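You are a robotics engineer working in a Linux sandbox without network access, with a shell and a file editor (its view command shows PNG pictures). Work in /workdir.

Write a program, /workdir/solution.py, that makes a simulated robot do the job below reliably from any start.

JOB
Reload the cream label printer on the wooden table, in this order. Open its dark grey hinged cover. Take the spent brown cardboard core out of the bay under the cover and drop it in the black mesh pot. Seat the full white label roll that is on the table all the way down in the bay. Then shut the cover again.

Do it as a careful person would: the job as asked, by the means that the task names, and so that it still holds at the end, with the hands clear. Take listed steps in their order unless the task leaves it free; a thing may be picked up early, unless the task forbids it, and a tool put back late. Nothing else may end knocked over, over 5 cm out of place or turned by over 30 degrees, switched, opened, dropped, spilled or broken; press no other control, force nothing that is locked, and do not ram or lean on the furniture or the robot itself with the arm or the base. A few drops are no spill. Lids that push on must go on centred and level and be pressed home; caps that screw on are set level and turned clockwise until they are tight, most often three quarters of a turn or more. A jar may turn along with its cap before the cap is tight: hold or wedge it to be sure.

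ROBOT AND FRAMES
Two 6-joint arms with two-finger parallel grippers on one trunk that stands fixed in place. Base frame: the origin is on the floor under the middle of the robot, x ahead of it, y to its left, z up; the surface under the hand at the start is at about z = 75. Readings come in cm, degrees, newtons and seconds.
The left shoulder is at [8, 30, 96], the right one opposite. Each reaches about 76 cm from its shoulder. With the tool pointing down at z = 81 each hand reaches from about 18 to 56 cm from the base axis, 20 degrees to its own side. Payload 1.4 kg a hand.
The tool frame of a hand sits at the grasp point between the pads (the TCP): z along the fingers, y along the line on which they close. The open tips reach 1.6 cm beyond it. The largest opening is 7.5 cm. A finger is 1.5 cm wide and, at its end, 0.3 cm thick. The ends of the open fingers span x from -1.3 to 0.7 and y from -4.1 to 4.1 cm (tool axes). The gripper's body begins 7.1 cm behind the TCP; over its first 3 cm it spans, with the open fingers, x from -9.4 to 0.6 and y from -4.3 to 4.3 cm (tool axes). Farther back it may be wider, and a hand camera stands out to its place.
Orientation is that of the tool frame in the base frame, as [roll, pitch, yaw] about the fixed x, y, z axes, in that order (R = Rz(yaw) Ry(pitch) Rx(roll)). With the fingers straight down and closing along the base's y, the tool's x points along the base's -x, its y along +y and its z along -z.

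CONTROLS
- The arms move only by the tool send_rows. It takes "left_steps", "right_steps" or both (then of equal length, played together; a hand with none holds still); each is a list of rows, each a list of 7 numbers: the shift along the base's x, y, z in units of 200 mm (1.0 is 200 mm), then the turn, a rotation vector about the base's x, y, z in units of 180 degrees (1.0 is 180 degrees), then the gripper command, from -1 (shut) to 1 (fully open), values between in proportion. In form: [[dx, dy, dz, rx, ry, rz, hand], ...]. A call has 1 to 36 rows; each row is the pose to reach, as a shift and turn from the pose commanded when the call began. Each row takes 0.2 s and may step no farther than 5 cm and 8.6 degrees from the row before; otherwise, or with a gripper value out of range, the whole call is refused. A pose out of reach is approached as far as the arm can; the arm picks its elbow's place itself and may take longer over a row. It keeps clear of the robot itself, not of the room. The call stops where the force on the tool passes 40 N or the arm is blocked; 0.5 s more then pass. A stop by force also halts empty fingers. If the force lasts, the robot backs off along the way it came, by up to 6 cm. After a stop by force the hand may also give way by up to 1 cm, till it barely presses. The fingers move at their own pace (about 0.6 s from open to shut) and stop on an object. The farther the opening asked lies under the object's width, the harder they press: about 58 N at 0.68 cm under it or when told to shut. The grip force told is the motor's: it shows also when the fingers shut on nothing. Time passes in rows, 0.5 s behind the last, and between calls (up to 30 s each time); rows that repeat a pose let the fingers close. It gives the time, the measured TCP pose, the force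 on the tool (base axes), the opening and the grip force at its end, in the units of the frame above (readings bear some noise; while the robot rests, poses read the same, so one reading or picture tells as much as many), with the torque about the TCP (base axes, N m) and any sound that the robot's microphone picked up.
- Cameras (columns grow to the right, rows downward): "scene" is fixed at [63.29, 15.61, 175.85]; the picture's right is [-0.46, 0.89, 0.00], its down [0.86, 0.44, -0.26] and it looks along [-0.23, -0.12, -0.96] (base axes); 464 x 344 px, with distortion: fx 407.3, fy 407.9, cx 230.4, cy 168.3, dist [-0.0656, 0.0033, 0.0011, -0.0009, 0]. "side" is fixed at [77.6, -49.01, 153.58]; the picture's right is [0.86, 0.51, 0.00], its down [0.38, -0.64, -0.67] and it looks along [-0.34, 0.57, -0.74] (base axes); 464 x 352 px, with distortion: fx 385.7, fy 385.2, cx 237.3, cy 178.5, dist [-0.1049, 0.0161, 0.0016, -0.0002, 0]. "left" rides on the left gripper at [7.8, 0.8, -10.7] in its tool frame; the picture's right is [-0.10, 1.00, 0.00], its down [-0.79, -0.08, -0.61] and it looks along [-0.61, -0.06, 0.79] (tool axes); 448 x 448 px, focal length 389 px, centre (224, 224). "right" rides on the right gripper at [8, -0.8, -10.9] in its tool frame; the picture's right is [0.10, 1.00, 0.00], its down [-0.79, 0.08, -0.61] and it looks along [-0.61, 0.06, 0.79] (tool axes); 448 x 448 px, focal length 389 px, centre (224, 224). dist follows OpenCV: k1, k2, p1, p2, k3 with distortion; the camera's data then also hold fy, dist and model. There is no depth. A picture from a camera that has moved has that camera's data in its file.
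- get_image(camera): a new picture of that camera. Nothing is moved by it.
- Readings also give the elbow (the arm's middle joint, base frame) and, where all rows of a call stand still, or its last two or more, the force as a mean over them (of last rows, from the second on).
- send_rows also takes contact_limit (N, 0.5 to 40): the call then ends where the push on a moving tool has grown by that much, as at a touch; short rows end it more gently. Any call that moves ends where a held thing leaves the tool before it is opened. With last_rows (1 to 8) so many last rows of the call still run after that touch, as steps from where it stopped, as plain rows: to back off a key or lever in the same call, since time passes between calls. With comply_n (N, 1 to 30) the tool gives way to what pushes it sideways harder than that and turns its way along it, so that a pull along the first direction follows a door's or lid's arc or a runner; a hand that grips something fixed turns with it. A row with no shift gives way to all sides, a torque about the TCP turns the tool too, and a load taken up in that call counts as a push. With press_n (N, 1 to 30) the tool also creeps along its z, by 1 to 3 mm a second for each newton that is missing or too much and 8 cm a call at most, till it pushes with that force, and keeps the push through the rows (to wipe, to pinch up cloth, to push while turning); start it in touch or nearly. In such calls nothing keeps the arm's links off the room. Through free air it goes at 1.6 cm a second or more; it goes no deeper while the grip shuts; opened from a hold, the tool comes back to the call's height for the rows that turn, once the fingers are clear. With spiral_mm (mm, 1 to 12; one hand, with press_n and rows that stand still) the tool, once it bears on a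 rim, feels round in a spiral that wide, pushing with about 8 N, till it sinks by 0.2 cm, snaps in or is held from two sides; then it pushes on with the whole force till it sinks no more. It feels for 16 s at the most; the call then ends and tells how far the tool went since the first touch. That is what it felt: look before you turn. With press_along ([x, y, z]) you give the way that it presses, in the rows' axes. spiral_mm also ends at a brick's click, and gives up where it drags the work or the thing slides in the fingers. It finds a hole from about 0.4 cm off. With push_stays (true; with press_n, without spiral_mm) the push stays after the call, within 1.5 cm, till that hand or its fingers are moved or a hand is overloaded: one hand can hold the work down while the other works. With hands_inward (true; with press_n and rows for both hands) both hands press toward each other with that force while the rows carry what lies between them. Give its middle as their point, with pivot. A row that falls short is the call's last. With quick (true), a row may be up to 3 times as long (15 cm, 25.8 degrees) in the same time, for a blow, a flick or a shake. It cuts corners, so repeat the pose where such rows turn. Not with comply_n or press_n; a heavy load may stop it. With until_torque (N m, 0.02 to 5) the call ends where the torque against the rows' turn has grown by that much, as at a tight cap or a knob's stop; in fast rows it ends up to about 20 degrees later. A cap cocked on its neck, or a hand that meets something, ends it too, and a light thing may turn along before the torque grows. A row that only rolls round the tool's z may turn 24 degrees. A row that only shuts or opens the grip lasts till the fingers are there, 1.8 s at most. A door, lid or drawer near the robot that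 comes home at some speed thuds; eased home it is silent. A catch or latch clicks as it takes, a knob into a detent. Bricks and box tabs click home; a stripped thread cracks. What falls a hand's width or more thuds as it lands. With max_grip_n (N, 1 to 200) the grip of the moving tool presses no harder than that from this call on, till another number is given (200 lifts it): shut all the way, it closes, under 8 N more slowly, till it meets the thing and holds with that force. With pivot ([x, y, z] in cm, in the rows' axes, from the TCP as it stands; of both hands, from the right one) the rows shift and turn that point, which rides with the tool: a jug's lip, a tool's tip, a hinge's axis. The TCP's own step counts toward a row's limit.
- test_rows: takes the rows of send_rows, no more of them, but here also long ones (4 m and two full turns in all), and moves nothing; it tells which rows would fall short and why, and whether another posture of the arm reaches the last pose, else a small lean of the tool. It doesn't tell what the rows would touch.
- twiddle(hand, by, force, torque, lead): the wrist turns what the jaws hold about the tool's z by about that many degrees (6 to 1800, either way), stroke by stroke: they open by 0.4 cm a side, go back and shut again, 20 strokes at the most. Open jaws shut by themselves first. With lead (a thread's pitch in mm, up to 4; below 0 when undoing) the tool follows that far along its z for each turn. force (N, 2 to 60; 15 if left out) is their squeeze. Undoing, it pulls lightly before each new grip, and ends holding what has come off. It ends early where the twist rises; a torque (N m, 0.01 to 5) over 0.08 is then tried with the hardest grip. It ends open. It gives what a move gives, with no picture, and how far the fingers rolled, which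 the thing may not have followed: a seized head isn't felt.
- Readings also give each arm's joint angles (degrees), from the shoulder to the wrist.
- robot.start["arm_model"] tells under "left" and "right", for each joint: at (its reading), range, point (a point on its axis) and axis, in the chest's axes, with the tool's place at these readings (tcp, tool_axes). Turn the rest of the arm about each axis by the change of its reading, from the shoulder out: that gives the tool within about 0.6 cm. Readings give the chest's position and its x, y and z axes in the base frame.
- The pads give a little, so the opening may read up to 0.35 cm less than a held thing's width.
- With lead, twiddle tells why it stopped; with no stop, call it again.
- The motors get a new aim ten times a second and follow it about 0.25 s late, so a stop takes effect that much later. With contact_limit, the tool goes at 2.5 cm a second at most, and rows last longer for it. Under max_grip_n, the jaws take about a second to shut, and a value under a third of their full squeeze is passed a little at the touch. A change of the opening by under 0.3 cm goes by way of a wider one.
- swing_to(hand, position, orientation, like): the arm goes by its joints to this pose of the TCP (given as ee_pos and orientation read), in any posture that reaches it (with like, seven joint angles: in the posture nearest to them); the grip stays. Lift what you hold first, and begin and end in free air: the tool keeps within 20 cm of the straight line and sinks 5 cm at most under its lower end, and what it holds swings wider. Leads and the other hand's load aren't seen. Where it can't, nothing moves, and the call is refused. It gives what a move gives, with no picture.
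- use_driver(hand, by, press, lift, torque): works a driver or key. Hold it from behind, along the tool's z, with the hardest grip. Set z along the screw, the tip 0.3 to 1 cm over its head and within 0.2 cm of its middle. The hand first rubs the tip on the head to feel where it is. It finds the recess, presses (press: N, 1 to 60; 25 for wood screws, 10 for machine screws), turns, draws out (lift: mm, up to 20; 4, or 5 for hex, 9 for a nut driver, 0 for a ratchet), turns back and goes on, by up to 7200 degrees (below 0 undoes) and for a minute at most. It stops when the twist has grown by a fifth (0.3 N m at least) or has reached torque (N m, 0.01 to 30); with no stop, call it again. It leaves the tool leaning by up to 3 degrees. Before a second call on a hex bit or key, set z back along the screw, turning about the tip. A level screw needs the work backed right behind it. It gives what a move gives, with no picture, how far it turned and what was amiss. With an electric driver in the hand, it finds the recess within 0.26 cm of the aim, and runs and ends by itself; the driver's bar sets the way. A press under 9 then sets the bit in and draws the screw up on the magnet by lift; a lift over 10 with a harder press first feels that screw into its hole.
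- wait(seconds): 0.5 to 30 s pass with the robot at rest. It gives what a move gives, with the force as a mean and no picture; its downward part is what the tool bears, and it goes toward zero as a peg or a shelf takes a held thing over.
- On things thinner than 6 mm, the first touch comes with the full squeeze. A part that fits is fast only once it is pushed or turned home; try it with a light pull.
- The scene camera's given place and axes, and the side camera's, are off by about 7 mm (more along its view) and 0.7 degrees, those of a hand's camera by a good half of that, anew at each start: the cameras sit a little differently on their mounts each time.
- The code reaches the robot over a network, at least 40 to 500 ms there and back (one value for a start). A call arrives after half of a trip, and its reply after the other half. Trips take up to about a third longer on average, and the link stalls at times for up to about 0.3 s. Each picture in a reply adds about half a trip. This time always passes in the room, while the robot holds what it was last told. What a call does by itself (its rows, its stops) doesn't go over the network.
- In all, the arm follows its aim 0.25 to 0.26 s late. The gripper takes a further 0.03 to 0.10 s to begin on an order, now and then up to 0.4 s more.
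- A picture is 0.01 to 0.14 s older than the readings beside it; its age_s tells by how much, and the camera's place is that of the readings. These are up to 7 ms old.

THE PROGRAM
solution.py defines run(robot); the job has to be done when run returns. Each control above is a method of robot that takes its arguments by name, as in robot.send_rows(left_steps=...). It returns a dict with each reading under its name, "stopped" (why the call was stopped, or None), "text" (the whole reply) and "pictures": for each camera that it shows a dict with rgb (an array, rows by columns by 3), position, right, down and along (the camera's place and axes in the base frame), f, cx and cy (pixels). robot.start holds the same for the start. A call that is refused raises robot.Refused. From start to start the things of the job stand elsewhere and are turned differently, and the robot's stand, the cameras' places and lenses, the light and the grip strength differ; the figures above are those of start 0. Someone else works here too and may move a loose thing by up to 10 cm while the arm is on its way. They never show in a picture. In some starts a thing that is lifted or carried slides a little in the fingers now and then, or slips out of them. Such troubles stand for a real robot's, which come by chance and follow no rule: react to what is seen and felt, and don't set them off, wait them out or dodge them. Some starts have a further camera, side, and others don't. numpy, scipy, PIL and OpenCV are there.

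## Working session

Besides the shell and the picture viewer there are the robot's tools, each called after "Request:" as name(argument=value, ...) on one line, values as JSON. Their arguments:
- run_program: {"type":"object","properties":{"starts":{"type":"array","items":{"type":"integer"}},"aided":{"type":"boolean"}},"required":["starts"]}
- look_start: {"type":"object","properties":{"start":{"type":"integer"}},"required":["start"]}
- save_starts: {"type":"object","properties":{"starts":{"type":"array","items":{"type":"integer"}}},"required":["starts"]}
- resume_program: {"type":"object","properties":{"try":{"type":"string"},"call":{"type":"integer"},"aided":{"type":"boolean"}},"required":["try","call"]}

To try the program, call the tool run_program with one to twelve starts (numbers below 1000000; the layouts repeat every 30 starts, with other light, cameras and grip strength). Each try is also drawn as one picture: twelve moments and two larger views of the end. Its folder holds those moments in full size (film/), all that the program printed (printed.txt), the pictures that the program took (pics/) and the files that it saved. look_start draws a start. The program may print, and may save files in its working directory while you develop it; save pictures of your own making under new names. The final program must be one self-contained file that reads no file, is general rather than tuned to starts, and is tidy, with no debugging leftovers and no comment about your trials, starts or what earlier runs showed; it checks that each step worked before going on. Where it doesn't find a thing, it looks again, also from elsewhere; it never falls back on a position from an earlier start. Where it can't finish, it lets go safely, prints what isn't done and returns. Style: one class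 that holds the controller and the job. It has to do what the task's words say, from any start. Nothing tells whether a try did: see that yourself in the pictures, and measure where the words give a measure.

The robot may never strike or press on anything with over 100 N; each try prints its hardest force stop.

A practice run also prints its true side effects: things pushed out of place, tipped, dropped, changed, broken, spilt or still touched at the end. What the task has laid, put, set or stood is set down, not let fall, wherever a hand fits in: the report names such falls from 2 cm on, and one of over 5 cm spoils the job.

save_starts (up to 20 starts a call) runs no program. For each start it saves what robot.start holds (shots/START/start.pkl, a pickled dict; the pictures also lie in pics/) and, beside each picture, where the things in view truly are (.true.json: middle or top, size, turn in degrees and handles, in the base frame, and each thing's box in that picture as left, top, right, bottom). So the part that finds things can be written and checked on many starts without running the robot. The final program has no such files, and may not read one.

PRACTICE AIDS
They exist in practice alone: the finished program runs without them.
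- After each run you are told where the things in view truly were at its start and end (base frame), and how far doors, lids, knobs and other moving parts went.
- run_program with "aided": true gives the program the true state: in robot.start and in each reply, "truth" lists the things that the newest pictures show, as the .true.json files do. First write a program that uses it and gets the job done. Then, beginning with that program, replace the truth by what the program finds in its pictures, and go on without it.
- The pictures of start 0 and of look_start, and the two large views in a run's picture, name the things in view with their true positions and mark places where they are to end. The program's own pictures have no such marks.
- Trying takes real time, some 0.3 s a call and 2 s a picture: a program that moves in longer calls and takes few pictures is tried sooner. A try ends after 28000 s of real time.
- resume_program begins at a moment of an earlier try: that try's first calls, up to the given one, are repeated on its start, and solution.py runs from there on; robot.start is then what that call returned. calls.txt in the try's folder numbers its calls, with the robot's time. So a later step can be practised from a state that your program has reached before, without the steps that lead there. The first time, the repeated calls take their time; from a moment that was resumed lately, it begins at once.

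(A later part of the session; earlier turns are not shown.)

```bash
cd /workdir/dev; cat p3_things.py p4_hand.py
```

```text
# ---------------------------------------------------------------- the things

TABLE, TABLE_END = 75.0, 92.0
# The printer's frame lies on the table under the middle of the bay, x towards the hinge.
RIM, BAY_FLOOR, BAY_HALF = 10.5, 2.0, vec(5.2, 4.8)
HINGE = vec(6.5, 0, 10.9)
TAB, TAB_WIDTH = vec(-12.1, 0, 1.15), 4.4       # in the cover's frame, from the hinge
COVER_OPEN = 103.0                              # just short of its stop
# The frame of a roll, core or pot lies in the middle of its upper end, z along its axis.
RADIUS = {'roll': 3.65, 'core': 1.47, 'pot': 4.0}
LENGTH = {'roll': 8.0, 'core': 8.0, 'pot': 9.8}
POT_FLOOR = 0.4
BLUE_TO_RED = {'roll': (0.62, 1.8), 'core': (0.42, 0.95), 'pot': (0.0, 2.5)}      # wood has about 0.2


def cover_frame(frame, angle):
    axes, origin = frame
    return axes @ turn([0, angle, 0]), origin + axes @ HINGE


def printer_solids(frame, angle):
    """The printer with its cover, the first two solids, open by that angle."""
    cover, (x, y) = cover_frame(frame, angle), BAY_HALF
    lining = [box(frame, (*low, BAY_FLOOR), (*high, RIM - 0.6), 'shade', traced=False) for low, high in (
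        ((-x - 0.1, -y), (0.02 - x, y)), ((x - 0.02, -y), (x + 0.1, y)),
        ((-x, -y - 0.1), (x, 0.02 - y)), ((-x, y - 0.02), (x, y + 0.1)))]
    return [box(cover, (-12.68, -7, -0.3), (0, 7, 0.3), 'grey', 0.18),
            box(cover, (-12.5, -2.2, 0.2), (-11.7, 2.2, 1.9), 'grey', 0.18),
            box(frame, (-13.2, -7.5, 2.1), (-x, 7.5, RIM), 'cream', 0.26),
            box(frame, (-x - 0.5, y, 2.1), (6.67, 7.5, RIM), 'cream', 0.26),
            box(frame, (-x - 0.5, -7.5, 2.1), (6.67, -y, RIM), 'cream', 0.26),
            box(frame, (x, -y - 0.5, 2.1), (6.67, y + 0.5, RIM), 'cream', 0.26),
            box(frame, (-x, -y, 0), (x, y, BAY_FLOOR), 'black'),
            box(frame, (-13.1, -7.4, 0), (6.6, 7.4, 1.9), 'grey', traced=False),
            box(frame, (-22.6, -4.5, 0), (-13.2, 4.5, 4.25), 'grey', 0.2),
            box(frame, (-10.77, 3.0, 10.3), (-8.83, 5.4, 10.95), 'green', 0.2),
            box(frame, (-10.6, -5.6, 10.3), (-9.0, -3.1, 11.02), 'black', 0.2),
            box(frame, (-10.2, -0.37, 10.45), (-9.8, 0.37, 10.52), 'black')] + lining


def hides_bay(view, frame):
    """True if the view shows one even face where the shut cover lies. Its edges alone are those of the open bay too."""
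    axes, origin = cover_frame(frame, 0)
    grid = np.stack(np.meshgrid(np.linspace(-11, -1.5, 8), np.linspace(-6.2, 6.2, 9), [0.3]), -1).reshape(-1, 3)
    pixels = project(view, origin + grid @ axes.T)
    shades = np.log(sample(view.rgb, pixels)[sample(view.mask, pixels) > 0.99] + 15)
    return len(shades) > 10 and np.mean(np.abs(shades - np.median(shades, 0)).max(1) < 0.18) > 0.75


def thing_solids(name, frame):
    radius, length = RADIUS[name], LENGTH[name]
    if name == 'pot':
        return [cylinder(frame, radius, -length, 0, 'black')]
    core = [cylinder(frame, RADIUS['core'], -length, 0, 'card'),
            *(cylinder(frame, 1.2, end - 0.02, end + 0.02, 'hollow') for end in (0, -length))]
    if name == 'core':
        return core
    return [cylinder(frame, radius, 0.25 - length, -0.25, 'white'), cylinder(frame, radius, -0.25, -0.05, 'pale'),
            cylinder(frame, radius, 0.05 - length, 0.25 - length, 'pale')] + core


def middle(name, frame):
    return frame[1] - frame[0][:, 2] * LENGTH[name] / 2


def tilt(frame):
    return np.degrees(np.arccos(np.clip(frame[0][2, 2], -1, 1)))


def lowest(name, frame):
    angle = np.radians(tilt(frame))
    return middle(name, frame)[2] - abs(np.cos(angle)) * LENGTH[name] / 2 - np.sin(angle) * RADIUS[name]


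def moved(name, frame, shift, rotvec):
    """The frame after a shift and a turn about the thing's middle."""
    axes = turn(rotvec) @ frame[0]
    return axes, middle(name, frame) + shift + axes[:, 2] * LENGTH[name] / 2


def resting(name, x, y, floor, lying=None):
    """The frame of a thing that stands on a floor, or lies on it along a heading."""
    if lying is None:
        return EYE, vec(x, y, floor + LENGTH[name])
    axes = turn([0, 0, lying]) @ turn([0, 90, 0])
    return axes, vec(x, y, floor + RADIUS[name]) + axes[:, 2] * LENGTH[name] / 2


def untraced(solids):
    return [solid._replace(traced=False) for solid in solids]


def looks_like(name, colours):
    """Which of the colours could be those of the thing."""
    low, high = BLUE_TO_RED[name]
    return (colours[..., 2] > low * colours[..., 0]) & (colours[..., 2] < high * colours[..., 0])


def share_in_sight(view, name, frame, others):
    """The share of a thing's bulk that the view shows, unhidden and in the thing's colour."""
    steps = np.linspace(-1, 1, 5)
    grid = np.stack(np.meshgrid(steps, steps, steps), -1).reshape(-1, 3)
    points = middle(name, frame) + (grid * vec(RADIUS[name], RADIUS[name], LENGTH[name]) * 0.42) @ frame[0].T
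    rays, pixels = points - view.position, project(view, points)
    free = np.min([ray_depths(solid, view.position, rays) for solid in others], 0) > 1
    return np.mean(free * sample(view.mask, pixels) * looks_like(name, sample(view.rgb, pixels)))


def search(view, solids_at, low, high):
    """The places (x, y) in an area where the outline of solids_at(x, y) lies best on edges."""
    side, scores, places = 8.0, [], []
    steps = np.arange(-side / 2, side / 2, 0.4)
    shifts = np.stack([*np.meshgrid(steps, steps), np.zeros((len(steps),) * 2)], -1).reshape(-1, 3)
    shades = {}
    for x in np.arange(low[0] + side / 2, high[0] + side / 2, side):
        for y in np.arange(low[1] + side / 2, high[1] + side / 2, side):
            solids = solids_at(x, y)
            edges = find_edges(view._replace(mask=np.ones_like(view.mask)), solids)
            if len(edges.owner) < 15:
                continue
            edges = Edges(*(part[::1 + len(edges.owner) // 90] for part in edges))
            blur = max(1, round(0.25 * view.lens[0] / np.linalg.norm(solids[0].centre - view.position)))
            if blur not in shades:
                shades[blur] = cv2.GaussianBlur(np.log(view.rgb + 15), (0, 0), blur)
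            pixels = project(view, place(solids, edges.owner, edges.local) + shifts[:, None])
            match, known = blurred_match(view, shades[blur], edges, pixels, 1.3 * blur)
            scores.append(match.sum(1) / (0.5 * known.sum(1) + 0.5 * len(edges.owner) + 10))
            places.append(shifts[:, :2] + (x, y))
    if not scores:
        return []
    places, found = np.concatenate(places), []
    scores = np.concatenate(scores) * (places < high).all(1)
    while len(found) < 4 and scores.max() > 0.25:
        found.append((scores.max(), places[scores.argmax()]))
        scores[np.linalg.norm(places - found[-1][1], axis=1) < 2.5] = 0
    return found


def colour_map(view, height, low, high, cell=0.5):
    """The picture laid onto the cells of a level plane, and the place of each cell."""
    x, y = np.meshgrid(np.arange(low[0], high[0], cell), np.arange(low[1], high[1], cell), indexing='ij')
    places = np.stack([x, y, 0 * x + height], -1)
    return sample(view.rgb, project(view, places)), places


def card_share(view, centre, radius):
    """The share of a level disc that broad patches of the core's colour cover in the view."""
    colours, places = colour_map(view, centre[2], centre - radius, centre + radius, 0.1)
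    card = looks_like('core', colours) & (np.linalg.norm(places - centre, axis=-1) < radius)
    return cv2.morphologyEx(card.astype(np.uint8), cv2.MORPH_OPEN, np.ones((7, 7))).mean()


def find_printer(view, cover, low, high):
    """The printer's frame as one fixed camera sees it, or None. The green button gives the clue."""
    colours, places = colour_map(view, TABLE + 11, low, high)
    red, green, blue = np.moveaxis(colours, -1, 0)
    greenness = cv2.blur(np.minimum(green - red, 3 * (green - 0.9 * blue)) / (green + 30), (3, 3))
    shade = cv2.GaussianBlur(np.log(view.rgb + 15), (0, 0), 3)
    for _ in range(3):
        button = places.reshape(-1, 3)[greenness.argmax()] - 11 * UP
        greenness[np.linalg.norm(places[..., :2] - button[:2], axis=-1) < 4] = -1
        guesses = []
        for yaw in range(-180, 180, 6):
            axes = turn([0, 0, yaw])
            origin = button - axes @ vec(-9.8, 4.2, 0)
            solids = printer_solids((axes, origin), cover)
            edges = find_edges(view, solids)
            match, _ = blurred_match(view, shade, edges, project(view, place(solids, edges.owner, edges.local)), 3)
            guesses.append((match.sum() / (len(match) + 30), *origin, yaw))
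        x, seen = fit(lambda x: (view, printer_solids((turn([0, 0, x[3]]), x[:3]), cover)),
                      max(guesses)[1:], (1, 1, 1, 4))
        if seen > 0.6:
            return turn([0, 0, x[3]]), x[:3]
    return None


# ---------------------------------------------------------------- hand and arm

# In tool axes: the spot between the pads that the job's moves steer.
PAD = vec(-0.1, 0, 0.7)
FULL_OPENING = 7.5
# The outline of a finger as the hand's camera sees it, y counted outward from its pad.
FINGER = np.array([(0.7, 1.48, -3.2), (0.72, 0.64, -1.22), (0.65, 0.2, 1.57), (0.56, -0.03, 1.59),
                   (-0.52, -0.02, 1.61), (-1.91, -0.02, 0), (-4.14, 0.13, -2.5)])


def finger(points, opening, side):
    return (np.array(points, float) + (0, opening / 2, 0)) * (1, side, 1)


def camera_offset(view, opening):
    """How far a hand camera (view in tool axes) sits from its stated place, and how sure that is."""
    points, ahead = [], []
    for side in (1, -1):
        corners = finger(FINGER, opening, side)
        for a, b, count in zip(corners, corners[1:], (8, 10, 2, 5, 7, 8)):
            points += list(a + (b - a) * (np.arange(count)[:, None] + 0.5) / count)
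            ahead += [0.05 * side * unit(b - a)] * count
    points = np.array(points)
    tangent = unit(project(view, points + ahead) - project(view, points))
    normal = np.stack([-tangent[:, 1], tangent[:, 0]], 1)
    offset = np.zeros(3)
    for step, count, gap in ((0.1, 12, 2.5), (0.025, 6, 1.2), (0.008, 5, 0.8)):
        steps = np.arange(-count, count + 1) * step
        trials = offset + np.stack(np.meshgrid(steps, steps, 2 * steps), -1).reshape(-1, 3) @ view.axes
        pixels = project(view, points - trials[:, None])
        red = cv2.GaussianBlur(view.rgb[..., 0], (0, 0), 0.6 * gap)
        outside, inside = sample(red, pixels + gap * normal), sample(red, pixels - gap * normal)
        offset = trials[np.sqrt(np.maximum(outside - inside, 0)).mean(1).argmax()]
    pixels = project(view, points - offset)
    outside, inside = (sample(view.rgb[..., 0], pixels + gap * normal) for gap in (2.5, -2.5))
    return offset, np.mean(outside > 1.25 * inside + 3)


def hand_mask(view, opening):
    """One where a hand camera (view in tool axes) looks past its own gripper."""
    hulls = [np.array([(x, y, z) for x in (-9.4, 0.8) for y in (-8, 8) for z in (-6.3, -9)], float)]
    base = [(0.7, 3.2, -5.2), (0.7, 3.2, -7), (-6, 0.1, -4.6), (-8, 0.1, -7)]
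    for side in (1, -1):
        hulls += [finger(FINGER[1:], opening, side), finger([FINGER[1], FINGER[0], FINGER[-1], *base], opening, side)]
    mask = np.ones(view.mask.shape, np.uint8)
    for hull in hulls:
        cv2.fillConvexPoly(mask, cv2.convexHull(project(view, hull).round().astype(np.int32)), 0)
    return cv2.erode(mask, np.ones((7, 7), np.uint8)).astype(np.float32)


def hand_hull(opening, camera):
    """Points of the hand, from the pad in tool axes, and the room that each should have."""
    corners = [(0.65, 0.2, 1.6, 0.7), (-0.5, 0.2, 1.6, 0.7), (0.7, 0.45, 0.2, 0.7), (-1.7, 0.45, 0.2, 0.7),
               (0.7, 0.65, -1.2, 0.8), (-2.9, 0.65, -1.2, 0.8), (0.7, 1.05, -2.2, 0.8), (0.7, 1.5, -3.2, 1),
               (-4.7, 1.2, -3.2, 1), (0.7, 3.3, -5, 1.3), (-6, 2.5, -5, 1.3), (-9.4, 3.1, -6.8, 1.6)]
    points = [finger([c[:3] for c in corners], opening, side) for side in (1, -1)]
    points.append([(-9.4, 5, -9), (-9.4, -5, -9), (-9.4, 0, -7), (-4.4, 0, -13), (-4.4, 0, -19),
                   camera, camera * (0.5, 1, 1)])
    return np.concatenate(points) - PAD, np.array([c[3] for c in corners] * 2 + [1.5, 1.5, 1.5, 5, 6.5, 3.4, 2])


def distances(solid, points):
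    """Distance of each point from the solid, negative inside."""
    local = np.abs((points - solid.centre) @ solid.axes)
    if solid.round:
        over = np.stack([np.hypot(local[..., 0], local[..., 1]), local[..., 2]], -1) - solid.half[1:]
    else:
        over = local - solid.half
    return np.linalg.norm(np.maximum(over, 0), axis=-1) + np.minimum(over.max(-1), 0)


Links = namedtuple('Links', 'base shoulder upper fore wrist to_wrist')


def arm_links(model, chest):
    point = np.array(model['point'], float) + chest
    roll = unit(np.array(model['axis'][6], float))
    centre = point[6] + roll * (roll @ (point[5] - point[6]))
    return Links(vec(*point[0, :2], point[1, 2]), np.linalg.norm(point[1, :2] - point[0, :2]),
                 np.linalg.norm(point[3] - point[1]), np.linalg.norm(point[4] - point[3]),
                 np.linalg.norm(centre - point[4]), np.array(model['tool_axes']) @ (centre - chest - model['tcp']))


def reach_slack(links, tcp, axes):
    """The room, about in cm, that a tool pose leaves to a steady stretch, to the wrist's stops and to the trunk."""
    centre = tcp + axes @ links.to_wrist - links.base
    out = unit(centre * (1, 1, 0))
    across = np.cross(UP, out)
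    aside = axes[:, 2] @ across
    link = unit(axes[:, 2] - aside * across)
    wrist = centre - links.wrist * link - links.shoulder * out
    span = np.linalg.norm(wrist)
    fold = np.arccos(np.clip((span ** 2 + links.fore ** 2 - links.upper ** 2) / (2 * span * links.fore), -1, 1))
    bend = np.degrees(np.arctan2(wrist[2], wrist @ out) - fold - np.arctan2(link[2], link @ out))
    roll = np.degrees(np.arccos(np.clip(np.cross(across, link) @ axes[:, 0], -1, 1)))
    return min(links.upper + links.fore - 3 - span, span - 16, (96 - bend) / 4, (108 - roll) / 4,
               (78 - abs(np.degrees(np.arcsin(np.clip(aside, -1, 1))))) / 4, centre[0] - 13, centre @ out - 17)
```

```bash
cd /workdir/dev; sed -n 1,420p p5_job.py
```

```text
# ---------------------------------------------------------------- controller and job

HANDS = {'left': 1, 'right': -1}
AREA = (22, -52), (74, 52)      # where on the table things are looked for
SEEN, FOUND, SURE = 0.58, 0.7, 0.8      # shares of an outline: where a thing is expected, anywhere, beyond doubt
CARRY = TABLE + RIM + 2.6       # the height at which a held thing's foot passes over everything
OVERHEAD = TABLE + 29           # the height at which the fingers pass over the open cover
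GRIP_DEPTHS = {'core': (1.7, 1.3), 'roll': (1.7,)}
GRIP_FORCE = {'core': 28, 'roll': 52}
GRIP_OPENING = {'core': 4.8, 'roll': FULL_OPENING}
GRIP_PLAY = {'core': 0.25, 'roll': 0.14}        # how nearly the open fingers must be centred
DIP = 1.35                      # how far the pad may go under the rim of the pot or, round the roll, of the bay
MOST_SHIFT, MOST_SKEW = 3.5, 10.0       # a hand is never farther off its reading: the printer has been moved
HELD_UP = 1.0                   # a hand that stays this far short of where it is led has met something
TRIES = 6


class Reloader:
    """Steers both arms and does the job. Poses are those of the pad, as the cameras see them.

    A step that goes wrong raises RuntimeError. The hand then backs off, and the step begins
    again from what the cameras show.
    """

    def __init__(self, robot):
        self.robot = robot
        self.reading = robot.start
        self.gains = {camera: white_balance(picture) for camera, picture in robot.start['pictures'].items()}
        self.camera_shift = {}      # of each fixed camera, so that all agree on the printer's place
        self.camera = {}            # place and axes of each hand's camera on its gripper
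        self.links = {hand: arm_links(robot.start['arm_model'][hand], np.array(robot.start['chest position']))
                      for hand in HANDS}
        self.aim = {hand: self.read_pose(hand) for hand in HANDS}
        self.opening = dict.fromkeys(HANDS, FULL_OPENING)
        # A hand is truly off its reading by shift and skew, and rests short of its aim by lag.
        self.shift, self.skew, self.lag = ({hand: np.zeros(3) for hand in HANDS} for _ in range(3))
        self.printer = None
        self.cover = 0.0
        self.things = {}            # frames in the room
        self.held = {}              # for a hand, the thing's name and its frame in tool axes
        self.clutter = []
        self.roll_lifted = False

    # ------------------------------------------------------------ poses and moves

    def read_pose(self, hand):
        axes = Rotation.from_euler('xyz', self.reading[hand + '_orientation'], degrees=True).as_matrix()
        return np.array(self.reading[hand + '_ee_pos'], float), axes

    def pose(self, hand):
        tcp, axes = self.read_pose(hand)
        axes = turn(self.skew[hand]) @ axes
        return tcp + self.shift[hand] + axes @ PAD, axes

    def as_read(self, hand, pad, axes):
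        return pad - axes @ PAD - self.shift[hand], turn(-self.skew[hand]) @ axes

    def slack(self, hand, pad, axes):
        return reach_slack(self.links[hand], *self.as_read(hand, pad, axes))

    def bearing(self, hand, spot):
        return heading_of(spot - self.links[hand].base)

    def reachable(self, hand, spot, axes, point=np.zeros(3)):
        """The pose that puts a point of the hand on the spot, leaning otherwise than asked only if it must."""
        level = np.cross(turn([0, 0, self.bearing(hand, spot)])[:, 0], UP)
        for extra in sorted(range(-40, 61), key=abs):
            for leaned in (axes @ turn([0, -extra, 0]), turn(level * extra / 3) @ axes):
                if self.slack(hand, spot - leaned @ point, leaned) >= 0:
                    return spot - leaned @ point, leaned
        raise RuntimeError(f'the {hand} hand does not reach {spot.round()}')

    def play(self, hand, poses, **options):
        """Sends poses (as read) as rows."""
        grip = 2 * self.opening[hand] / FULL_OPENING - 1
        for first in range(0, len(poses), 36):
            part, (tcp, axes) = poses[first:first + 36], self.aim[hand]
            rows = [[*((p - tcp) / 20).tolist(), *(turn_of(a @ axes.T) / 180).tolist(), grip] for p, a in part]
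            self.reading = self.robot.send_rows(**{hand + '_steps': rows}, **options)
            self.aim[hand] = self.read_pose(hand) if self.reading['stopped'] else part[-1]
            if self.reading['stopped']:
                raise RuntimeError(f'the {hand} arm was stopped: {self.reading["stopped"]}')
            if self.has_lost_hold(hand):
                raise RuntimeError(f'the {self.held[hand][0]} has slipped out of the fingers')

    def move(self, hand, way, step):
        """Moves in straight lines through poses, by at most `step` a row."""
        goals = [self.as_read(hand, pad + self.lag[hand], axes) for pad, axes in way]
        poses = interpolate(self.aim[hand], goals, step)
        self.play(hand, poses + poses[-1:])

    def is_free(self, hand, way):
        """True unless the hand would run into something on that way."""
        if self.printer is None:
            return True
        start, (points, room) = self.pose(hand), hand_hull(self.reading[hand + '_opening'], self.camera[hand][0])
        hull = np.array([pad + points @ axes.T for pad, axes in [start] + interpolate(start, way, 1.0)])
        gaps = (np.min([distances(solid, hull) for solid in self.solids() + self.clutter], 0) - room).min(1)
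        return gaps.min() > min(gaps[0] - 0.4, -0.8)

    def travel(self, hand, way, step=2.5):
        """A move through free air, over the top if need be, checked for having arrived."""
        if not self.is_free(hand, way):
            way = [self.reachable(hand, vec(*pad[:2], OVERHEAD), axes) for pad, axes in (self.pose(hand), way[-1])] + way[-1:]
            if not self.is_free(hand, way):
                raise RuntimeError(f'there is no free way to {way[-1][0].round()}')
        self.lag[hand] = 0.8 * UP * (hand in self.held)
        for legs in (way, way[-1:]):
            self.move(hand, legs, step)
            pad, axes = self.pose(hand)
            if np.linalg.norm(pad - way[-1][0]) < 2.8 and np.linalg.norm(turn_of(axes @ way[-1][1].T)) < 8:
                return
            self.aim[hand] = self.read_pose(hand)
        raise RuntimeError(f'the {hand} arm falls short of {way[-1][0].round()}')

    def settle(self, hand, pad, axes, within, step=1.0, tries=5):
        """Goes to a pose and leads the soft arm until it, or what it holds, is there."""
        point = self.load_point(hand) if hand in self.held else np.zeros(3)
        for k in range(tries):
            self.move(hand, [(pad, axes)], step)
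            now, now_axes = self.pose(hand)
            error = pad - now + (axes - now_axes) @ point
            if np.linalg.norm(error) < within:
                return
            if k > 1 and np.linalg.norm(error) > HELD_UP:
                raise RuntimeError(f'something holds up the {hand} hand at {now.round()}')
            self.lag[hand] = np.clip(self.lag[hand] + 0.7 * error, (-1.5, -1.5, -1.8), (1.5, 1.5, 2.5))

    def set_opening(self, hand, opening):
        self.opening[hand] = opening
        self.play(hand, [self.aim[hand]] * 2, max_grip_n=200)

    def grip(self, hand, force):
        """Shuts the fingers with that force and gives the opening at which they come to rest."""
        self.opening[hand] = 0.0
        for _ in range(6):
            before = self.reading[hand + '_opening']
            self.play(hand, [self.aim[hand]] * 3, max_grip_n=force)
            if abs(self.reading[hand + '_opening'] - before) < 0.05:
                break
        return self.reading[hand + '_opening']

    def park(self, hand):
        """Lifts the hand and swings it out to its own side, out of the cameras' way."""
        side, (pad, axes) = HANDS[hand], self.pose(hand)
        home = self.links[hand].base * (1, 1, 0) + vec(18, 17 * side, TABLE + 25)
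        lifted = vec(min(pad[0], 42), pad[1], max(pad[2], TABLE + 23))
        self.travel(hand, [self.reachable(hand, vec(*pad[:2], lifted[2]), axes), self.reachable(hand, lifted, axes),
                           self.reachable(hand, home, tool_axes(43 * side, 20))], 3.5)

    def cramp(self, hand, pads, axes, opening, obstacles):
        """How short of room and of reach the hand is at those places."""
        points, room = hand_hull(opening, self.camera[hand][0])
        hull = np.array(pads)[:, None] + points @ axes.T
        gap = np.min([distances(solid, hull) for solid in obstacles + self.clutter] + [hull[..., 2] - TABLE], 0)
        slack = self.slack(hand, pads[0], axes)
        return (np.maximum(room - gap, 0) ** 2).max(0).sum() + 0.1 * max(0, 2 - slack) ** 2 + 20 * max(0, -slack)

    # ------------------------------------------------------------ what is known

    def set_printer(self, axes, origin):
        """Notes the printer's place. If it has moved, what was measured by it no longer holds."""
        if self.printer is not None and (np.linalg.norm(self.from_printer(origin)[:2]) > 1.2
                                         or np.linalg.norm(turn_of(axes @ self.printer[0].T)) > 3):
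            self.shift, self.skew = ({hand: np.zeros(3) for hand in HANDS} for _ in range(2))
            self.things = {name: frame for name, frame in self.things.items() if not self.in_bay(name)}
        self.printer = axes, vec(*origin[:2], TABLE)

    def in_printer(self, x, y, z):
        return self.printer[1] + self.printer[0] @ vec(x, y, z)

    def from_printer(self, spot):
        return self.printer[0].T @ (spot - self.printer[1])

    def on_cover(self, angle, point):
        axes, origin = cover_frame(self.printer, angle)
        return origin + axes @ point

    def facing(self):
        return heading_of(self.printer[0][:, 0])

    def in_bay(self, name):
        return all(np.abs(self.from_printer(middle(name, self.things[name]))[:2]) < BAY_HALF)

    def solids(self, *leave_out):
        """Everything that is known to be on the table, but for what is named."""
        solids = [] if 'printer' in leave_out else printer_solids(self.printer, self.cover)
        for name, frame in self.things.items():
            if name not in leave_out:
                solids += thing_solids(name, frame)
        return solids

    # ------------------------------------------------------------ looking

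    def picture(self, camera):
        return self.robot.get_image(camera=camera)['pictures'][camera]

    def fixed_view(self, camera):
        view = make_view(self.picture(camera), self.gains[camera])
        return view._replace(position=view.position + self.camera_shift.get(camera, 0))

    def calibrate(self, hand, picture):
        """Finds the hand camera's true place on the gripper from the fingers in its picture."""
        view, (tcp, axes) = make_view(picture, self.gains[hand]), self.read_pose(hand)
        view = view._replace(position=axes.T @ (view.position - tcp), axes=view.axes @ axes)
        offset, seen = camera_offset(view, self.reading[hand + '_opening'])
        if hand not in self.camera or seen > self.camera[hand][2]:
            self.camera[hand] = view.position + offset, view.axes, seen

    def hand_view(self, hand):
        """A new picture of the hand's camera, as a view in tool axes."""
        view = make_view(self.picture(hand), self.gains[hand])
        view = view._replace(position=self.camera[hand][0], axes=self.camera[hand][1])
        return view._replace(mask=hand_mask(view, self.reading[hand + '_opening']))

    def placed(self, hand, view, shift, skew):
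        """A view in tool axes as it stands in the room, and the solids of what the hand holds."""
        tcp, axes = self.read_pose(hand)
        tcp, axes = tcp + shift, turn(skew) @ axes
        load = []
        if hand in self.held:
            name, (own, top) = self.held[hand]
            load = untraced(thing_solids(name, (axes @ own, tcp + axes @ top)))
        return view._replace(position=tcp + axes @ view.position, axes=view.axes @ axes.T), load

    def in_room(self, hand, view):
        return self.placed(hand, view, self.shift[hand], self.skew[hand])[0]

    def look_at_printer(self, hand, view, covers=None):
        """Corrects the hand's pose by the printer. False if it is not seen.

        With guesses of the cover's angle this is a first look, which also measures that angle.
        """
        others = untraced(self.solids('printer'))
        spread = [0.8] * 3 + [2.5] * 3 + [8] if covers else [0.4] * 3 + [1.2] * 3 + [0.5]

        def scene(x):
            placed, load = self.placed(hand, view, x[:3], x[3:6])
            return placed, printer_solids(self.printer, x[6]) + others + load

        best = FOUND if covers else SEEN, None
        for cover in covers or [self.cover]:
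            x, seen = fit(scene, [*self.shift[hand], *self.skew[hand], cover], spread)
            placed, solids = scene(x)
            owner, support = edge_support(placed, solids)
            cover_seen = support[owner < 2].sum() / max(np.sum(owner < 2), 25) > 0.5
            if covers and not (cover_seen and (x[6] > 10 or hides_bay(placed, self.printer))):
                continue
            if seen > best[0] and np.linalg.norm(x[:3]) < MOST_SHIFT and np.linalg.norm(x[3:6]) < MOST_SKEW:
                best = seen, x
            if best[0] > SURE:
                break
        if best[1] is None:
            return False
        self.shift[hand], self.skew[hand], self.cover = best[1][:3], best[1][3:6], best[1][6]
        return True

    def sight_printer(self, hand, pad, axes):
        """Looks at the printer and its cover from a pose and, failing that, from farther off."""
        for away in (vec(0, 0, 0), vec(-2, 0, 2), vec(-5, 3 * HANDS[hand], 4)):
            self.travel(hand, [self.reachable(hand, pad + self.printer[0] @ away, axes)])
            view = self.hand_view(hand)
            if self.look_at_printer(hand, view, [self.cover, 0, COVER_OPEN, 15, 30, 45, 60, 80]):
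                return view
        raise RuntimeError(f'the {hand} camera does not make out the printer')

    def look_on_table(self, hand, view, name, spread):
        """Corrects the place of a thing on the table, and the hand's height and tilt. False if the view shows it gone."""
        others, frame, shift, skew = untraced(self.solids(name)), self.things[name], self.shift[hand], self.skew[hand]

        def result(x):
            return shift + x[3] * UP, skew + (*x[4:], 0), moved(name, frame, (*x[:2], 0), x[2] * UP)

        def scene(x):
            placed, load = self.placed(hand, view, *result(x)[:2])
            return placed, thing_solids(name, result(x)[2]) + others + load

        if len(find_edges(*scene(np.zeros(6))).owner) < 18:
            return True
        yaw = 8 * spread if tilt(frame) > 45 else 0.1
        x, seen = fit(scene, np.zeros(6), [spread, spread, yaw, min(spread, 0.6), 2.2 * spread, 2.2 * spread])
        if seen > SEEN:
            self.shift[hand], self.skew[hand], self.things[name] = result(x)
        return seen > SEEN

    def measure(self, view, name, guesses, spread, others, axes=EYE):
        """The frame of a thing near one of the guesses, likeliest first, or None. The spread is along the axes."""
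        best = SEEN, None
        for guess in guesses:
            def frame(x):
                return moved(name, guess, axes @ x[:3], axes @ x[3:])

            x, seen = fit(lambda x: (view, thing_solids(name, frame(x)) + untraced(others)), np.zeros(6), spread)
            if seen > best[0]:
                best = seen + 0.05, frame(x)
            if seen > SURE + 0.05:
                break
        return best[1]

    def look_at_load(self, hand, view):
        """Measures how the held thing sits in the fingers, where it may have slid or swung."""
        (name, (own, top)), (pad, axes) = self.load(hand), self.pose(hand)
        swings = [turn(axes[:, 1] * angle) for angle in (0, -12, 12, -30, 30)]
        frame = self.measure(self.in_room(hand, view), name, [(swing @ own, pad + swing @ (top - pad)) for swing in swings],
                             [0.5, 0.12, 0.5, 1, 4, 1], self.solids('pot'), axes)
        if frame is not None:
            self.held[hand] = name, (axes.T @ frame[0], axes.T @ (frame[1] - pad) + PAD)

    def look_inside(self, view, name, floor, others):
        """The frame of a thing that stands or leans on the floor of the bay or the pot, or None."""
        upright = resting(name, *floor)
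        guesses = [upright]
        if name == 'core':
            guesses += [moved(name, upright, np.zeros(3), turn([0, 0, way])[:, 0] * 22) for way in range(0, 360, 60)]
        return self.measure(view, name, guesses, [1.1, 1.1, 0.35, 7, 7, 0.1], others)

    def look_in_bay(self, hand, name):
        """True if the thing is in the bay, whose frame is then known."""
        side = HANDS[hand]
        self.things.pop(name, None)
        for x, y, z, heading in ((-5, 4, 7, 40), (-6, 1, 9, 10)):
            view = self.sight_printer(hand, self.in_printer(x, y * side, RIM + z),
                                      tool_axes(self.facing() - heading * side, 26))
            frame = self.look_inside(self.in_room(hand, view), name, self.in_printer(0, 0, BAY_FLOOR), self.solids())
            if frame is not None:
                self.things[name] = frame
                return True
        return False

    def look_in_pot(self, hand):
        """True if the core shows both in the pot's mouth and on its floor, so not just through the mesh."""
        for aside in (0, 25):
            if 'pot' not in self.things:
                self.find(hand, 'pot')
            top = self.things['pot'][1]
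            axes = tool_axes(self.bearing(hand, top) + aside * HANDS[hand], 8)
            self.travel(hand, self.way_out(hand) + [self.reachable(hand, top + 5 * UP + 1.5 * axes[:, 0], axes)])
            view = self.hand_view(hand)
            if not self.look_on_table(hand, view, 'pot', 0.8):
                del self.things['pot']
                continue
            view, top = self.in_room(hand, view), self.things['pot'][1]
            if all(card_share(view, top - depth * UP, RADIUS['pot'] - 0.6) > 0.04 for depth in (0, LENGTH['pot'])):
                return True
        return False

    def search_table(self, view, name):
        """Searches a view for the thing, standing or lying: how sure the best find is, and its frame."""
        grippers = [box(self.pose(hand)[::-1], (-9, -5, -18), (3, 5, -3), 'black') for hand in HANDS]
        others, best = untraced(self.solids(name) + grippers), (0.0, None)
        for lying in [None] if name == 'pot' else [None, *range(0, 180, 20)]:
            def frame(x):
                return resting(name, *x[:2], TABLE, None if lying is None else lying + x[2])

            def scene(x):
                return view._replace(position=view.position + x[3] * UP), thing_solids(name, frame(x)) + others

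            for match, spot in search(view, lambda x, y: thing_solids(name, frame((x, y, 0))), *AREA):
                if (min(distances(solid, vec(*spot, TABLE + 1)) for solid in others + self.clutter) > RADIUS[name] - 1.5
                        and share_in_sight(view, name, frame((*spot, 0)), others) > 0.5):
                    x, seen = fit(scene, (*spot, 0, 0), (0.6, 0.6, 8, 0.4))
                    sure = seen * min(1, 0.6 + 0.6 * match)
                    best = max(best, (sure, frame(x)), key=lambda found: found[0])
            if best[0] > SURE and lying is None:
                break
        return best

    def find(self, hand, name):
        """Finds a thing on the table with the fixed cameras, or else with the hand's from several places."""
        self.things.pop(name, None)
        best = FOUND, None
        for lookout in (*self.camera_shift, -5, -35, 20):
            if lookout in self.camera_shift:
                view = self.fixed_view(lookout)
            else:
                heading = lookout * HANDS[hand]
                spot = self.links[hand].base * (1, 1, 0) + turn([0, 0, heading]) @ vec(26, 0, TABLE + 24)
                self.travel(hand, self.way_out(hand) + [self.reachable(hand, spot, tool_axes(heading, 10))])
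                view = self.in_room(hand, self.hand_view(hand))
            best = max(best, self.search_table(view, name), key=lambda found: found[0])
            if best[0] > SURE:
                break
        if best[1] is None:
            raise RuntimeError(f'the {name} is not to be seen')
        self.things[name] = best[1]

    def find_clutter(self, view):
        """Yellow things, such as a roll of tape, as room that the hands keep out of."""
        colours, places = colour_map(view, TABLE + 8, *AREA)
        red, green, blue = np.moveaxis(colours, -1, 0)
        yellow = ((green > 0.84 * red) & (blue < 0.4 * green) & (green > 40)).astype(np.uint8)
        count, labels = cv2.connectedComponents(cv2.morphologyEx(yellow, cv2.MORPH_OPEN, np.ones((3, 3))))
        patches = [places[labels == label] for label in range(1, count)]
        self.clutter = [box((EYE, np.zeros(3)), (*spots.min(0)[:2] - 0.5, TABLE), (*spots.max(0)[:2] + 0.5, TABLE + 12),
                            'wood') for spots in patches if len(spots) > 40]

    def locate_printer(self):
        """Finds the printer with the fixed cameras, and sets them right by it. False if none sees it."""
        views = {camera: self.fixed_view(camera) for camera in ('scene', 'side') if camera in self.gains}
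        finds = [(camera, find_printer(view, self.cover, *AREA)) for camera, view in views.items()]
        finds = [(camera, *frame) for camera, frame in finds if frame is not None]
        finds = [find for find in finds if np.linalg.norm(find[2] - finds[0][2]) < 6]
        if not finds:
            return False
        cameras, axes, origins = zip(*finds)
        self.set_printer(Rotation.from_matrix(axes).mean().as_matrix(), np.mean(origins, 0))
        for camera, origin in zip(cameras, origins):
            self.camera_shift[camera] = self.camera_shift.get(camera, 0) + self.printer[1] - origin
        self.find_clutter(views[cameras[0]])
        return True

    def survey(self, hand):
        """Gets both hands out of the way and finds the printer, through a hand's camera if need be."""
        for each in HANDS:
            if each not in self.camera:
                self.calibrate(each, self.robot.start['pictures'][each])
        for each in HANDS:
            self.park(each)
            if self.camera[each][2] < 0.95:
```

```bash
cd /workdir/dev; sed -n 421,820p p5_job.py
```

```text
                self.calibrate(each, self.picture(each))
        if self.locate_printer():
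            return
        for y in (5, 20, -10):
            self.travel(hand, [self.reachable(hand, vec(34, y, TABLE + 32), tool_axes(-15, 10))])
            frame = find_printer(self.in_room(hand, self.hand_view(hand)), self.cover, *AREA)
            if frame is not None:
                self.set_printer(*frame)
                return
        raise RuntimeError('the printer is not to be seen')

    # ------------------------------------------------------------ taking, carrying, setting down

    def has_lost_hold(self, hand):
        return hand in self.held and self.reading[hand + '_opening'] < 2 * RADIUS[self.held[hand][0]] - 0.8

    def load(self, hand):
        """The held thing's name and its frame in the room."""
        (name, (own, top)), (pad, axes) = self.held[hand], self.pose(hand)
        return name, (axes @ own, pad + axes @ (top - PAD))

    def load_point(self, hand):
        """The point by which the held thing is steered, a little under its middle, from the pad in tool axes."""
        name, (own, top) = self.held[hand]
        return top - 0.6 * LENGTH[name] * own[:, 2] - PAD

    def upright_lean(self, hand):
        """The lean of the hand at which the held thing stands upright."""
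        _, (own, _) = self.held[hand]
        return np.degrees(np.arctan2(-own[0, 2], -own[2, 2]))

    def carrying(self, hand, foot, heading, leans=(0, 70)):
        """The pose in which the held thing's foot is at that place, as upright as leans and reach allow."""
        name, upright = self.held[hand][0], self.upright_lean(hand)
        lean = np.clip(upright, *leans)
        slant = np.radians(abs(lean - upright))
        height = 0.4 * LENGTH[name] * np.cos(slant) + RADIUS[name] * np.sin(slant)
        return self.reachable(hand, foot + height * UP, tool_axes(heading, lean), self.load_point(hand))

    def way_out(self, hand):
        """From over the printer, the poses that lead to the hand's own side, past cover and buttons."""
        pad, axes = self.pose(hand)
        _, y, z = self.from_printer(pad)
        if y * HANDS[hand] > 10:
            return []
        return [self.reachable(hand, self.in_printer(-3.5, aside, z), axes) for aside in (y, 12 * HANDS[hand])]

    def plan_grip(self, hand, name):
        """The roomiest grip: the thing's frame with its top at the fingers, depth, the hand's axes and way in."""
        frame, options = self.things[name], []
        bearing, lying = self.bearing(hand, frame[1]), tilt(frame) > 50
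        if lying:
            for end in (frame, moved(name, frame, np.zeros(3), 180 * unit(np.cross(frame[0][:, 2], UP)))):
                along = end[0][:, 2]
                options += [(end, turn(along * roll) @ tool_axes(heading_of(along) + aside, lean),
                             ((lean + 5) / 20) ** 2 + (roll / 50) ** 2)
                            for lean in range(-10, 41, 5) for roll in range(-40, 41, 10)
                            for aside in ((-20, -10, 0, 10, 20) if name == 'core' else (0,))]
        else:
            best, scope = (self.plan_seating(hand)[1], 10) if name == 'roll' else (30, 25)
            options = [(frame, tool_axes(bearing + aside, lean), (aside / 80) ** 2 + ((lean - best) / scope) ** 2)
                       for aside in range(-75, 76, 5) for lean in range(12, 53, 2)]

        def way_in(axes):
            if name == 'roll' and not lying:        # from the side, where its roundness guides the fingers
                back = np.cross(UP, axes[:, 1])
                return [a * back + b * UP for a, b in ((4.5, 7), (3.5, 3), (3.5, 0), (1.8, 0), (0, 0))]
            return [-axes[:, 2] * away for away in (9, 5, 2.2, 0.3 * lying)]

        def cost(depth, frame, axes, awkward):
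            pads = frame[1] - depth * frame[0][:, 2] + np.array(way_in(axes)[::-1] + [2 * UP, 10 * UP])
            askew = (axes[:, 1] @ frame[0][:, 2] / 0.3) ** 2
            return self.cramp(hand, pads, axes, GRIP_OPENING[name], obstacles) + awkward + askew - 0.5 * depth

        obstacles = self.solids(name)
        depth, frame, axes, _ = min(((depth, *option) for option in options for depth in GRIP_DEPTHS[name]),
                                    key=lambda grip: cost(*grip))
        return frame, depth, axes, way_in(axes)

    def take(self, hand, name):
        """Closes in on the thing, looking at each stage, grips it and lifts it to the carrying height."""
        def spot():
            return self.things[name][1] - depth * self.things[name][0][:, 2]

        def look(spread):
            view = self.hand_view(hand)
            if self.in_bay(name):
                self.look_at_printer(hand, view)
                frame = self.measure(self.in_room(hand, view), name, [self.things[name]], [0.4, 0.4, 0.2, 2, 2, 0.1],
                                     self.solids(name))
                if frame is not None:
                    self.things[name] = frame
                    return
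            elif self.look_on_table(hand, view, name, spread):
                return
            raise RuntimeError(f'the {name} is no longer where it was')

        self.things[name], depth, axes, way_in = self.plan_grip(hand, name)
        first = spot() + way_in[0]
        self.set_opening(hand, GRIP_OPENING[name])
        above = [] if self.in_bay(name) else self.way_out(hand) + [self.reachable(hand, vec(*first[:2], CARRY + 7), axes)]
        self.travel(hand, above + [self.reachable(hand, first, axes)])
        look(1.1)
        for k, offset in enumerate(way_in[1:]):
            self.settle(hand, *self.reachable(hand, spot() + offset, axes), GRIP_PLAY[name] if k else 0.3, 0.7)
            look(0.4)
        pad, axes = self.pose(hand)
        if np.linalg.norm(spot() - pad) > 0.9:
            raise RuntimeError(f'the fingers do not get round the {name}')
        if abs(self.grip(hand, GRIP_FORCE[name]) - 2 * RADIUS[name]) > 0.5:
            raise RuntimeError(f'the fingers missed the {name}')
        own, top = self.things.pop(name)
        own = axes.T @ own
        own = turn(np.degrees(np.cross(own[:, 2], unit(own[:, 2] * (1, 0, 1))))) @ own      # the pads set it straight
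        self.held[hand] = name, (own, (axes.T @ (top - pad) + PAD) * (1, 0, 1))
        self.lift(hand)

    def lift(self, hand):
        pad, axes = self.pose(hand)
        rise = max(CARRY - lowest(*self.load(hand)), 0.1)
        self.travel(hand, [self.reachable(hand, pad + height * UP, axes) for height in np.linspace(0, rise, 6)[1:]], 1.0)
        self.look_at_load(hand, self.hand_view(hand))

    def let_go(self, hand, opening):
        """Opens the fingers and draws them up and away."""
        name, frame = self.load(hand)
        self.things[name] = frame
        del self.held[hand]
        self.set_opening(hand, opening)
        pad, axes = self.pose(hand)
        away = unit(UP - 0.5 * axes[:, 2])
        self.move(hand, [self.reachable(hand, pad + distance * away, axes @ turn([0, -0.7 * distance, 0]))
                         for distance in (2.5, 6)], 0.7)

    def set_aside(self, hand):
        """Stands the held thing on a free spot of the table."""
        name, obstacles, options = self.held[hand][0], self.solids(), []
        for heading in HANDS[hand] * np.arange(-35, 1, 5):
            for reach in range(38, 55, 4):
                foot = self.links[hand].base * (1, 1, 0) + turn([0, 0, heading]) @ vec(reach, 0, TABLE)
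                pad, axes = self.carrying(hand, foot, heading)
                room = min(distances(solid, foot + UP) for solid in obstacles + self.clutter) - RADIUS[name]
                options.append((self.cramp(hand, [pad], axes, FULL_OPENING, obstacles) + max(0, 7 - room) ** 2
                                - 0.1 * min(self.slack(hand, pad, axes), 10), heading, *foot[:2]))
        _, heading, x, y = min(options)
        self.travel(hand, self.way_out(hand) + [self.carrying(hand, vec(x, y, CARRY), heading)], 1.5)
        self.look_at_load(hand, self.hand_view(hand))
        self.settle(hand, *self.carrying(hand, vec(x, y, TABLE + 3), heading), 0.3, 0.8)
        self.move(hand, [self.carrying(hand, vec(x, y, TABLE), heading)], 0.4)
        self.let_go(hand, FULL_OPENING)

    # ------------------------------------------------------------ the cover

    def lift_cover(self, hand):
        """Pinches the ends of the tab and raises the cover far enough for a finger to get under."""
        start = self.cover if self.cover > 3 else 0.0
        above = vec(0, 0, 0.65)
        axes = self.reachable(hand, self.on_cover(start + 14, TAB) + above, tool_axes(self.facing(), 20))[1]
        self.set_opening(hand, 6.6)
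        spot = self.on_cover(start, TAB) + above
        self.sight_printer(hand, spot + 2.5 * UP, axes)
        self.settle(hand, spot + 0.7 * UP, axes, 0.25)
        if not self.look_at_printer(hand, self.hand_view(hand)):
            raise RuntimeError('the printer is no longer where it was')
        self.settle(hand, spot, axes, 0.15, 0.4)
        if abs(self.grip(hand, 16) - TAB_WIDTH) > 0.5:
            raise RuntimeError("the fingers missed the cover's tab")
        self.lag[hand] = 0.8 * UP
        self.move(hand, [self.reachable(hand, self.on_cover(angle, TAB) + above, axes)
                         for angle in np.linspace(start, 42, 12)[1:]], 0.8)
        self.cover = 36.0
        self.set_opening(hand, 6.6)
        pad, axes = self.pose(hand)
        self.travel(hand, [self.reachable(hand, pad + self.printer[0] @ vec(-0.5, 0, 2), axes)], 1)

    def push_cover_open(self, hand):
        """Sets the shut fingers under the raised cover and swings it back."""
        def at(angle, radius=11.3):
            lean = np.interp(angle, (20, 100), (52, 58))
            return self.reachable(hand, self.on_cover(angle, vec(-radius, 0, -1.3)), tool_axes(self.facing(), lean))

        start = min(max(self.cover - 9, 17.0), 80.0)
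        self.set_opening(hand, 0.3)
        self.travel(hand, [at(start + 4, 17.5), at(start, 15.5)])
        self.settle(hand, *at(start, 15.5), 0.4)
        self.move(hand, [at(angle) for angle in np.linspace(start, COVER_OPEN - 3, 20)], 1.0)
        self.settle(hand, *at(COVER_OPEN), 0.25, 0.4, 3)
        self.cover = COVER_OPEN
        self.travel(hand, [at(80)])
        self.set_opening(hand, FULL_OPENING)

    def open_cover(self, hand):
        axes = tool_axes(self.facing(), 25)
        self.sight_printer(hand, self.in_printer(-12, 0, RIM + 12), axes)
        if self.cover < 22:
            self.lift_cover(hand)
            self.sight_printer(hand, self.in_printer(-11, 0, RIM + 13), axes)
        if 22 <= self.cover < COVER_OPEN - 4:
            self.push_cover_open(hand)
            self.sight_printer(hand, self.in_printer(-8, 6 * HANDS[hand], RIM + 10),
                               tool_axes(self.facing() - 25 * HANDS[hand], 30))
        if self.cover < COVER_OPEN - 5:
            raise RuntimeError('the cover is not open')

    def shut_cover(self, hand):
        """Reaches round the cover's side with the shut fingers, draws it down and eases it home."""
        side = HANDS[hand]

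        def at(angle, above, aside=4.8):
            heading = self.facing() - side * np.interp(angle, (0, 70), (45, 65))
            lean = np.interp(angle, (10, 80), (35, 75))
            return self.reachable(hand, self.on_cover(angle, vec(-9.5, side * aside, above)), tool_axes(heading, lean))

        def sight():
            self.sight_printer(hand, self.in_printer(-8, 6 * side, RIM + 9), tool_axes(self.facing() - 30 * side, 30))

        sight()
        start = max(self.cover, 12.0)
        self.set_opening(hand, 0.3)
        beside = self.reachable(hand, self.in_printer(-2, 13 * side, RIM + 13), at(start, 4)[1])
        self.travel(hand, [beside, at(start, 0, 12), at(start, 4, 10)], 2)
        self.settle(hand, *at(start, 4, 10), 0.5)
        self.move(hand, [at(start, 4)] + [at(angle, 1.6) for angle in np.linspace(start, 12, 20)], 1.0)
        self.move(hand, [at(angle, 1.4) for angle in np.linspace(10, 0, 10)], 0.3)
        for above in (1.1, 0.7, 0.3, -0.1, -0.5):
            if 'click' in self.reading['text']:
                break
            self.move(hand, [at(0, above)], 0.2)
        self.travel(hand, [at(0, 6)], 1)
        self.cover = 0.0
        self.set_opening(hand, FULL_OPENING)
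        sight()
        if self.cover > 1.5:
            raise RuntimeError('the cover is still ajar')

    # ------------------------------------------------------------ core and roll

    def drop_core(self, hand):
        """Takes the held core to the pot and lets it go as far down in it as the hand gets."""
        heading, rim = self.bearing(hand, self.things['pot'][1]), LENGTH['pot']

        def at(x, y, z, lean=34, dip=DIP):
            foot = self.things['pot'][1] + turn([0, 0, heading]) @ vec(x, y, z - rim)
            pad, axes = self.carrying(hand, foot, heading, (0, lean))
            return vec(*pad[:2], max(pad[2], TABLE + rim - dip)), axes

        def look(spread, core_in_sight):
            view = self.hand_view(hand)
            if core_in_sight:
                self.look_at_load(hand, view)
            if not self.look_on_table(hand, view, 'pot', spread):
                del self.things['pot']
                raise RuntimeError('the pot is no longer where it was')

        self.travel(hand, self.way_out(hand) + [at(-5, -5 * HANDS[hand], CARRY - TABLE)], 1.6)
        look(1.2, True)
        self.settle(hand, *at(0, 0, rim + 1.8), 0.3)
        look(0.5, True)
        if self.upright_lean(hand) > 70:        # it goes in only from a hand that lies back, above the rim
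            heading += min(sorted(range(-70, 71, 10), key=abs), key=lambda aside: round(self.cramp(
                hand, [self.things['pot'][1] + 2 * UP], tool_axes(heading + aside, 85), 3.8, self.solids('pot')), 1))
            self.travel(hand, [at(0, 0, rim + 1.8, 85)], 1.6)
            self.settle(hand, *at(0, 0, rim + 1.8, 85), 0.3)
            self.settle(hand, *at(0, 0, rim / 2, 85, -2), 0.3, tries=3)
        else:
            self.settle(hand, *at(0, 0, rim - 2.5), 0.3)
            look(0.5, False)
            self.settle(hand, *at(0.4, 0, POT_FLOOR + 0.8 if tilt(self.load(hand)[1]) < 15 else rim / 2), 0.3, tries=3)
            look(0.4, False)
        self.let_go(hand, 3.8)
        del self.things['core']

    def remove_core(self, hand):
        if 'pot' not in self.things:
            self.find(hand, 'pot')
        if hand not in self.held:
            if not self.look_in_bay(hand, 'core'):
                if self.look_in_pot(hand):
                    return
                self.park(hand)
                self.find(hand, 'pot')
                self.find(hand, 'core')
            self.take(hand, 'core')
        self.drop_core(hand)
        if not self.look_in_pot(hand):
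            raise RuntimeError('the core is not in the pot')

    def roll_is_seated(self, hand):
        if not self.look_in_bay(hand, 'roll'):
            return False
        frame = self.things['roll']
        return tilt(frame) < 6 and frame[1][2] < TABLE + BAY_FLOOR + LENGTH['roll'] + 0.6

    def plan_seating(self, hand):
        """The heading and lean with which the hand has the most room and reach to lower the roll into the bay."""
        pads, printer = [self.in_printer(0, 0, RIM + z) for z in (5, -DIP)], printer_solids(self.printer, self.cover)
        ways = [(self.facing() - HANDS[hand] * aside, lean) for aside in range(36, 61, 2) for lean in range(40, 51)]
        return min(ways, key=lambda way: self.cramp(hand, pads, tool_axes(*way), FULL_OPENING, printer))

    def seat_roll(self, hand):
        """Takes the held roll in over the bay's side and lowers it onto the floor."""
        side, (heading, lean), height = HANDS[hand], self.plan_seating(hand), CARRY - TABLE

        def at(x, y, z):
            pad, axes = self.carrying(hand, self.in_printer(x, y, z), heading, (lean - 3, lean + 2))
            return vec(*pad[:2], max(pad[2], TABLE + RIM - DIP)), axes

        pad, axes = self.pose(hand)
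        x, y, z = self.from_printer(pad)
        if y * side > 8:
            aside = side * max(y * side, 13)
            self.travel(hand, [self.reachable(hand, self.in_printer(min(x, -3.5), aside, z), axes),
                               at(-3.5, 13 * side, height)], 1.6)
            self.look_at_load(hand, self.hand_view(hand))
        self.travel(hand, [at(-3.5, 4 * side, height)], 1.6)
        for z in (height - 1, RIM - 2, BAY_FLOOR + 2.6):
            view = self.hand_view(hand)
            if not self.look_at_printer(hand, view, [self.cover] if z > RIM else None):
                raise RuntimeError('the printer is no longer where it was')
            self.look_at_load(hand, view)
            self.settle(hand, *at(0, 0, z), 0.28, 0.8, 4)
        self.look_at_printer(hand, self.hand_view(hand))
        self.settle(hand, *at(0.15, -0.15 * side, BAY_FLOOR), 0.28, 0.4, 3)
        self.let_go(hand, FULL_OPENING)

    def load_roll(self, hand):
        if hand not in self.held:
            if self.roll_lifted and self.roll_is_seated(hand):
                return
            if 'roll' not in self.things or not self.in_bay('roll'):
                self.park(hand)
                self.find(hand, 'roll')
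            self.roll_lifted = True
            self.take(hand, 'roll')
        if not 15 < self.upright_lean(hand) < 70:       # too aslant for the bay: stand it up and take it anew
            self.set_aside(hand)
            self.park(hand)
            self.find(hand, 'roll')
            self.take(hand, 'roll')
        self.seat_roll(hand)
        if not self.roll_is_seated(hand):
            raise RuntimeError('the roll is not seated')

    # ------------------------------------------------------------ the whole job

    def back_off(self, hand):
        """Gets a hand clear after trouble: straight up with what it still holds, else open and away."""
        if hand in self.held:
            self.reading = self.robot.wait(seconds=1)
            if not self.has_lost_hold(hand):
                self.lift(hand)
                self.travel(hand, [self.pose(hand)] + self.way_out(hand), 1.6)
                return
            del self.held[hand]
        if self.reading[hand + '_opening'] > self.opening[hand] + 0.5:
            self.set_opening(hand, min(self.reading[hand + '_opening'] + 1.5, FULL_OPENING))
        pad, axes = self.pose(hand)
        self.travel(hand, [self.reachable(hand, pad - 5 * axes[:, 2], axes)], 1)
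        self.set_opening(hand, FULL_OPENING)
        self.park(hand)

    def attempt(self, step, hand):
        """Does a step and parks the hand, with fresh tries. Gives what went wrong last, or None."""
        trouble = None
        for _ in range(TRIES):
            try:
                if trouble:
                    self.back_off(hand)
                    if self.printer is not None:
                        self.locate_printer()
                step(hand)
                self.park(hand)
                return None
            except (RuntimeError, self.robot.Refused) as error:
                trouble = str(error)
        return trouble

    def give_up(self, hand):
        self.back_off(hand)
        if hand in self.held:
            self.set_aside(hand)

    def run(self):
        steps = [('finding the printer', self.survey, 'left'), ('opening the cover', self.open_cover, 'left'),
                 ('dropping the core in the pot', self.remove_core, 'right'),
                 ('seating the roll', self.load_roll, 'left'), ('shutting the cover', self.shut_cover, 'left')]
        for k, (_, step, hand) in enumerate(steps):
            trouble = self.attempt(step, hand)
            if trouble:
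                self.attempt(self.give_up, hand)
                print(f'Stopped: {trouble}. Not done: ' + ', '.join(name for name, _, _ in steps[k:]) + '.')
                return
        print('The core is in the pot, the roll is seated and the cover is shut.')


def run(robot):
    Reloader(robot).run()
```

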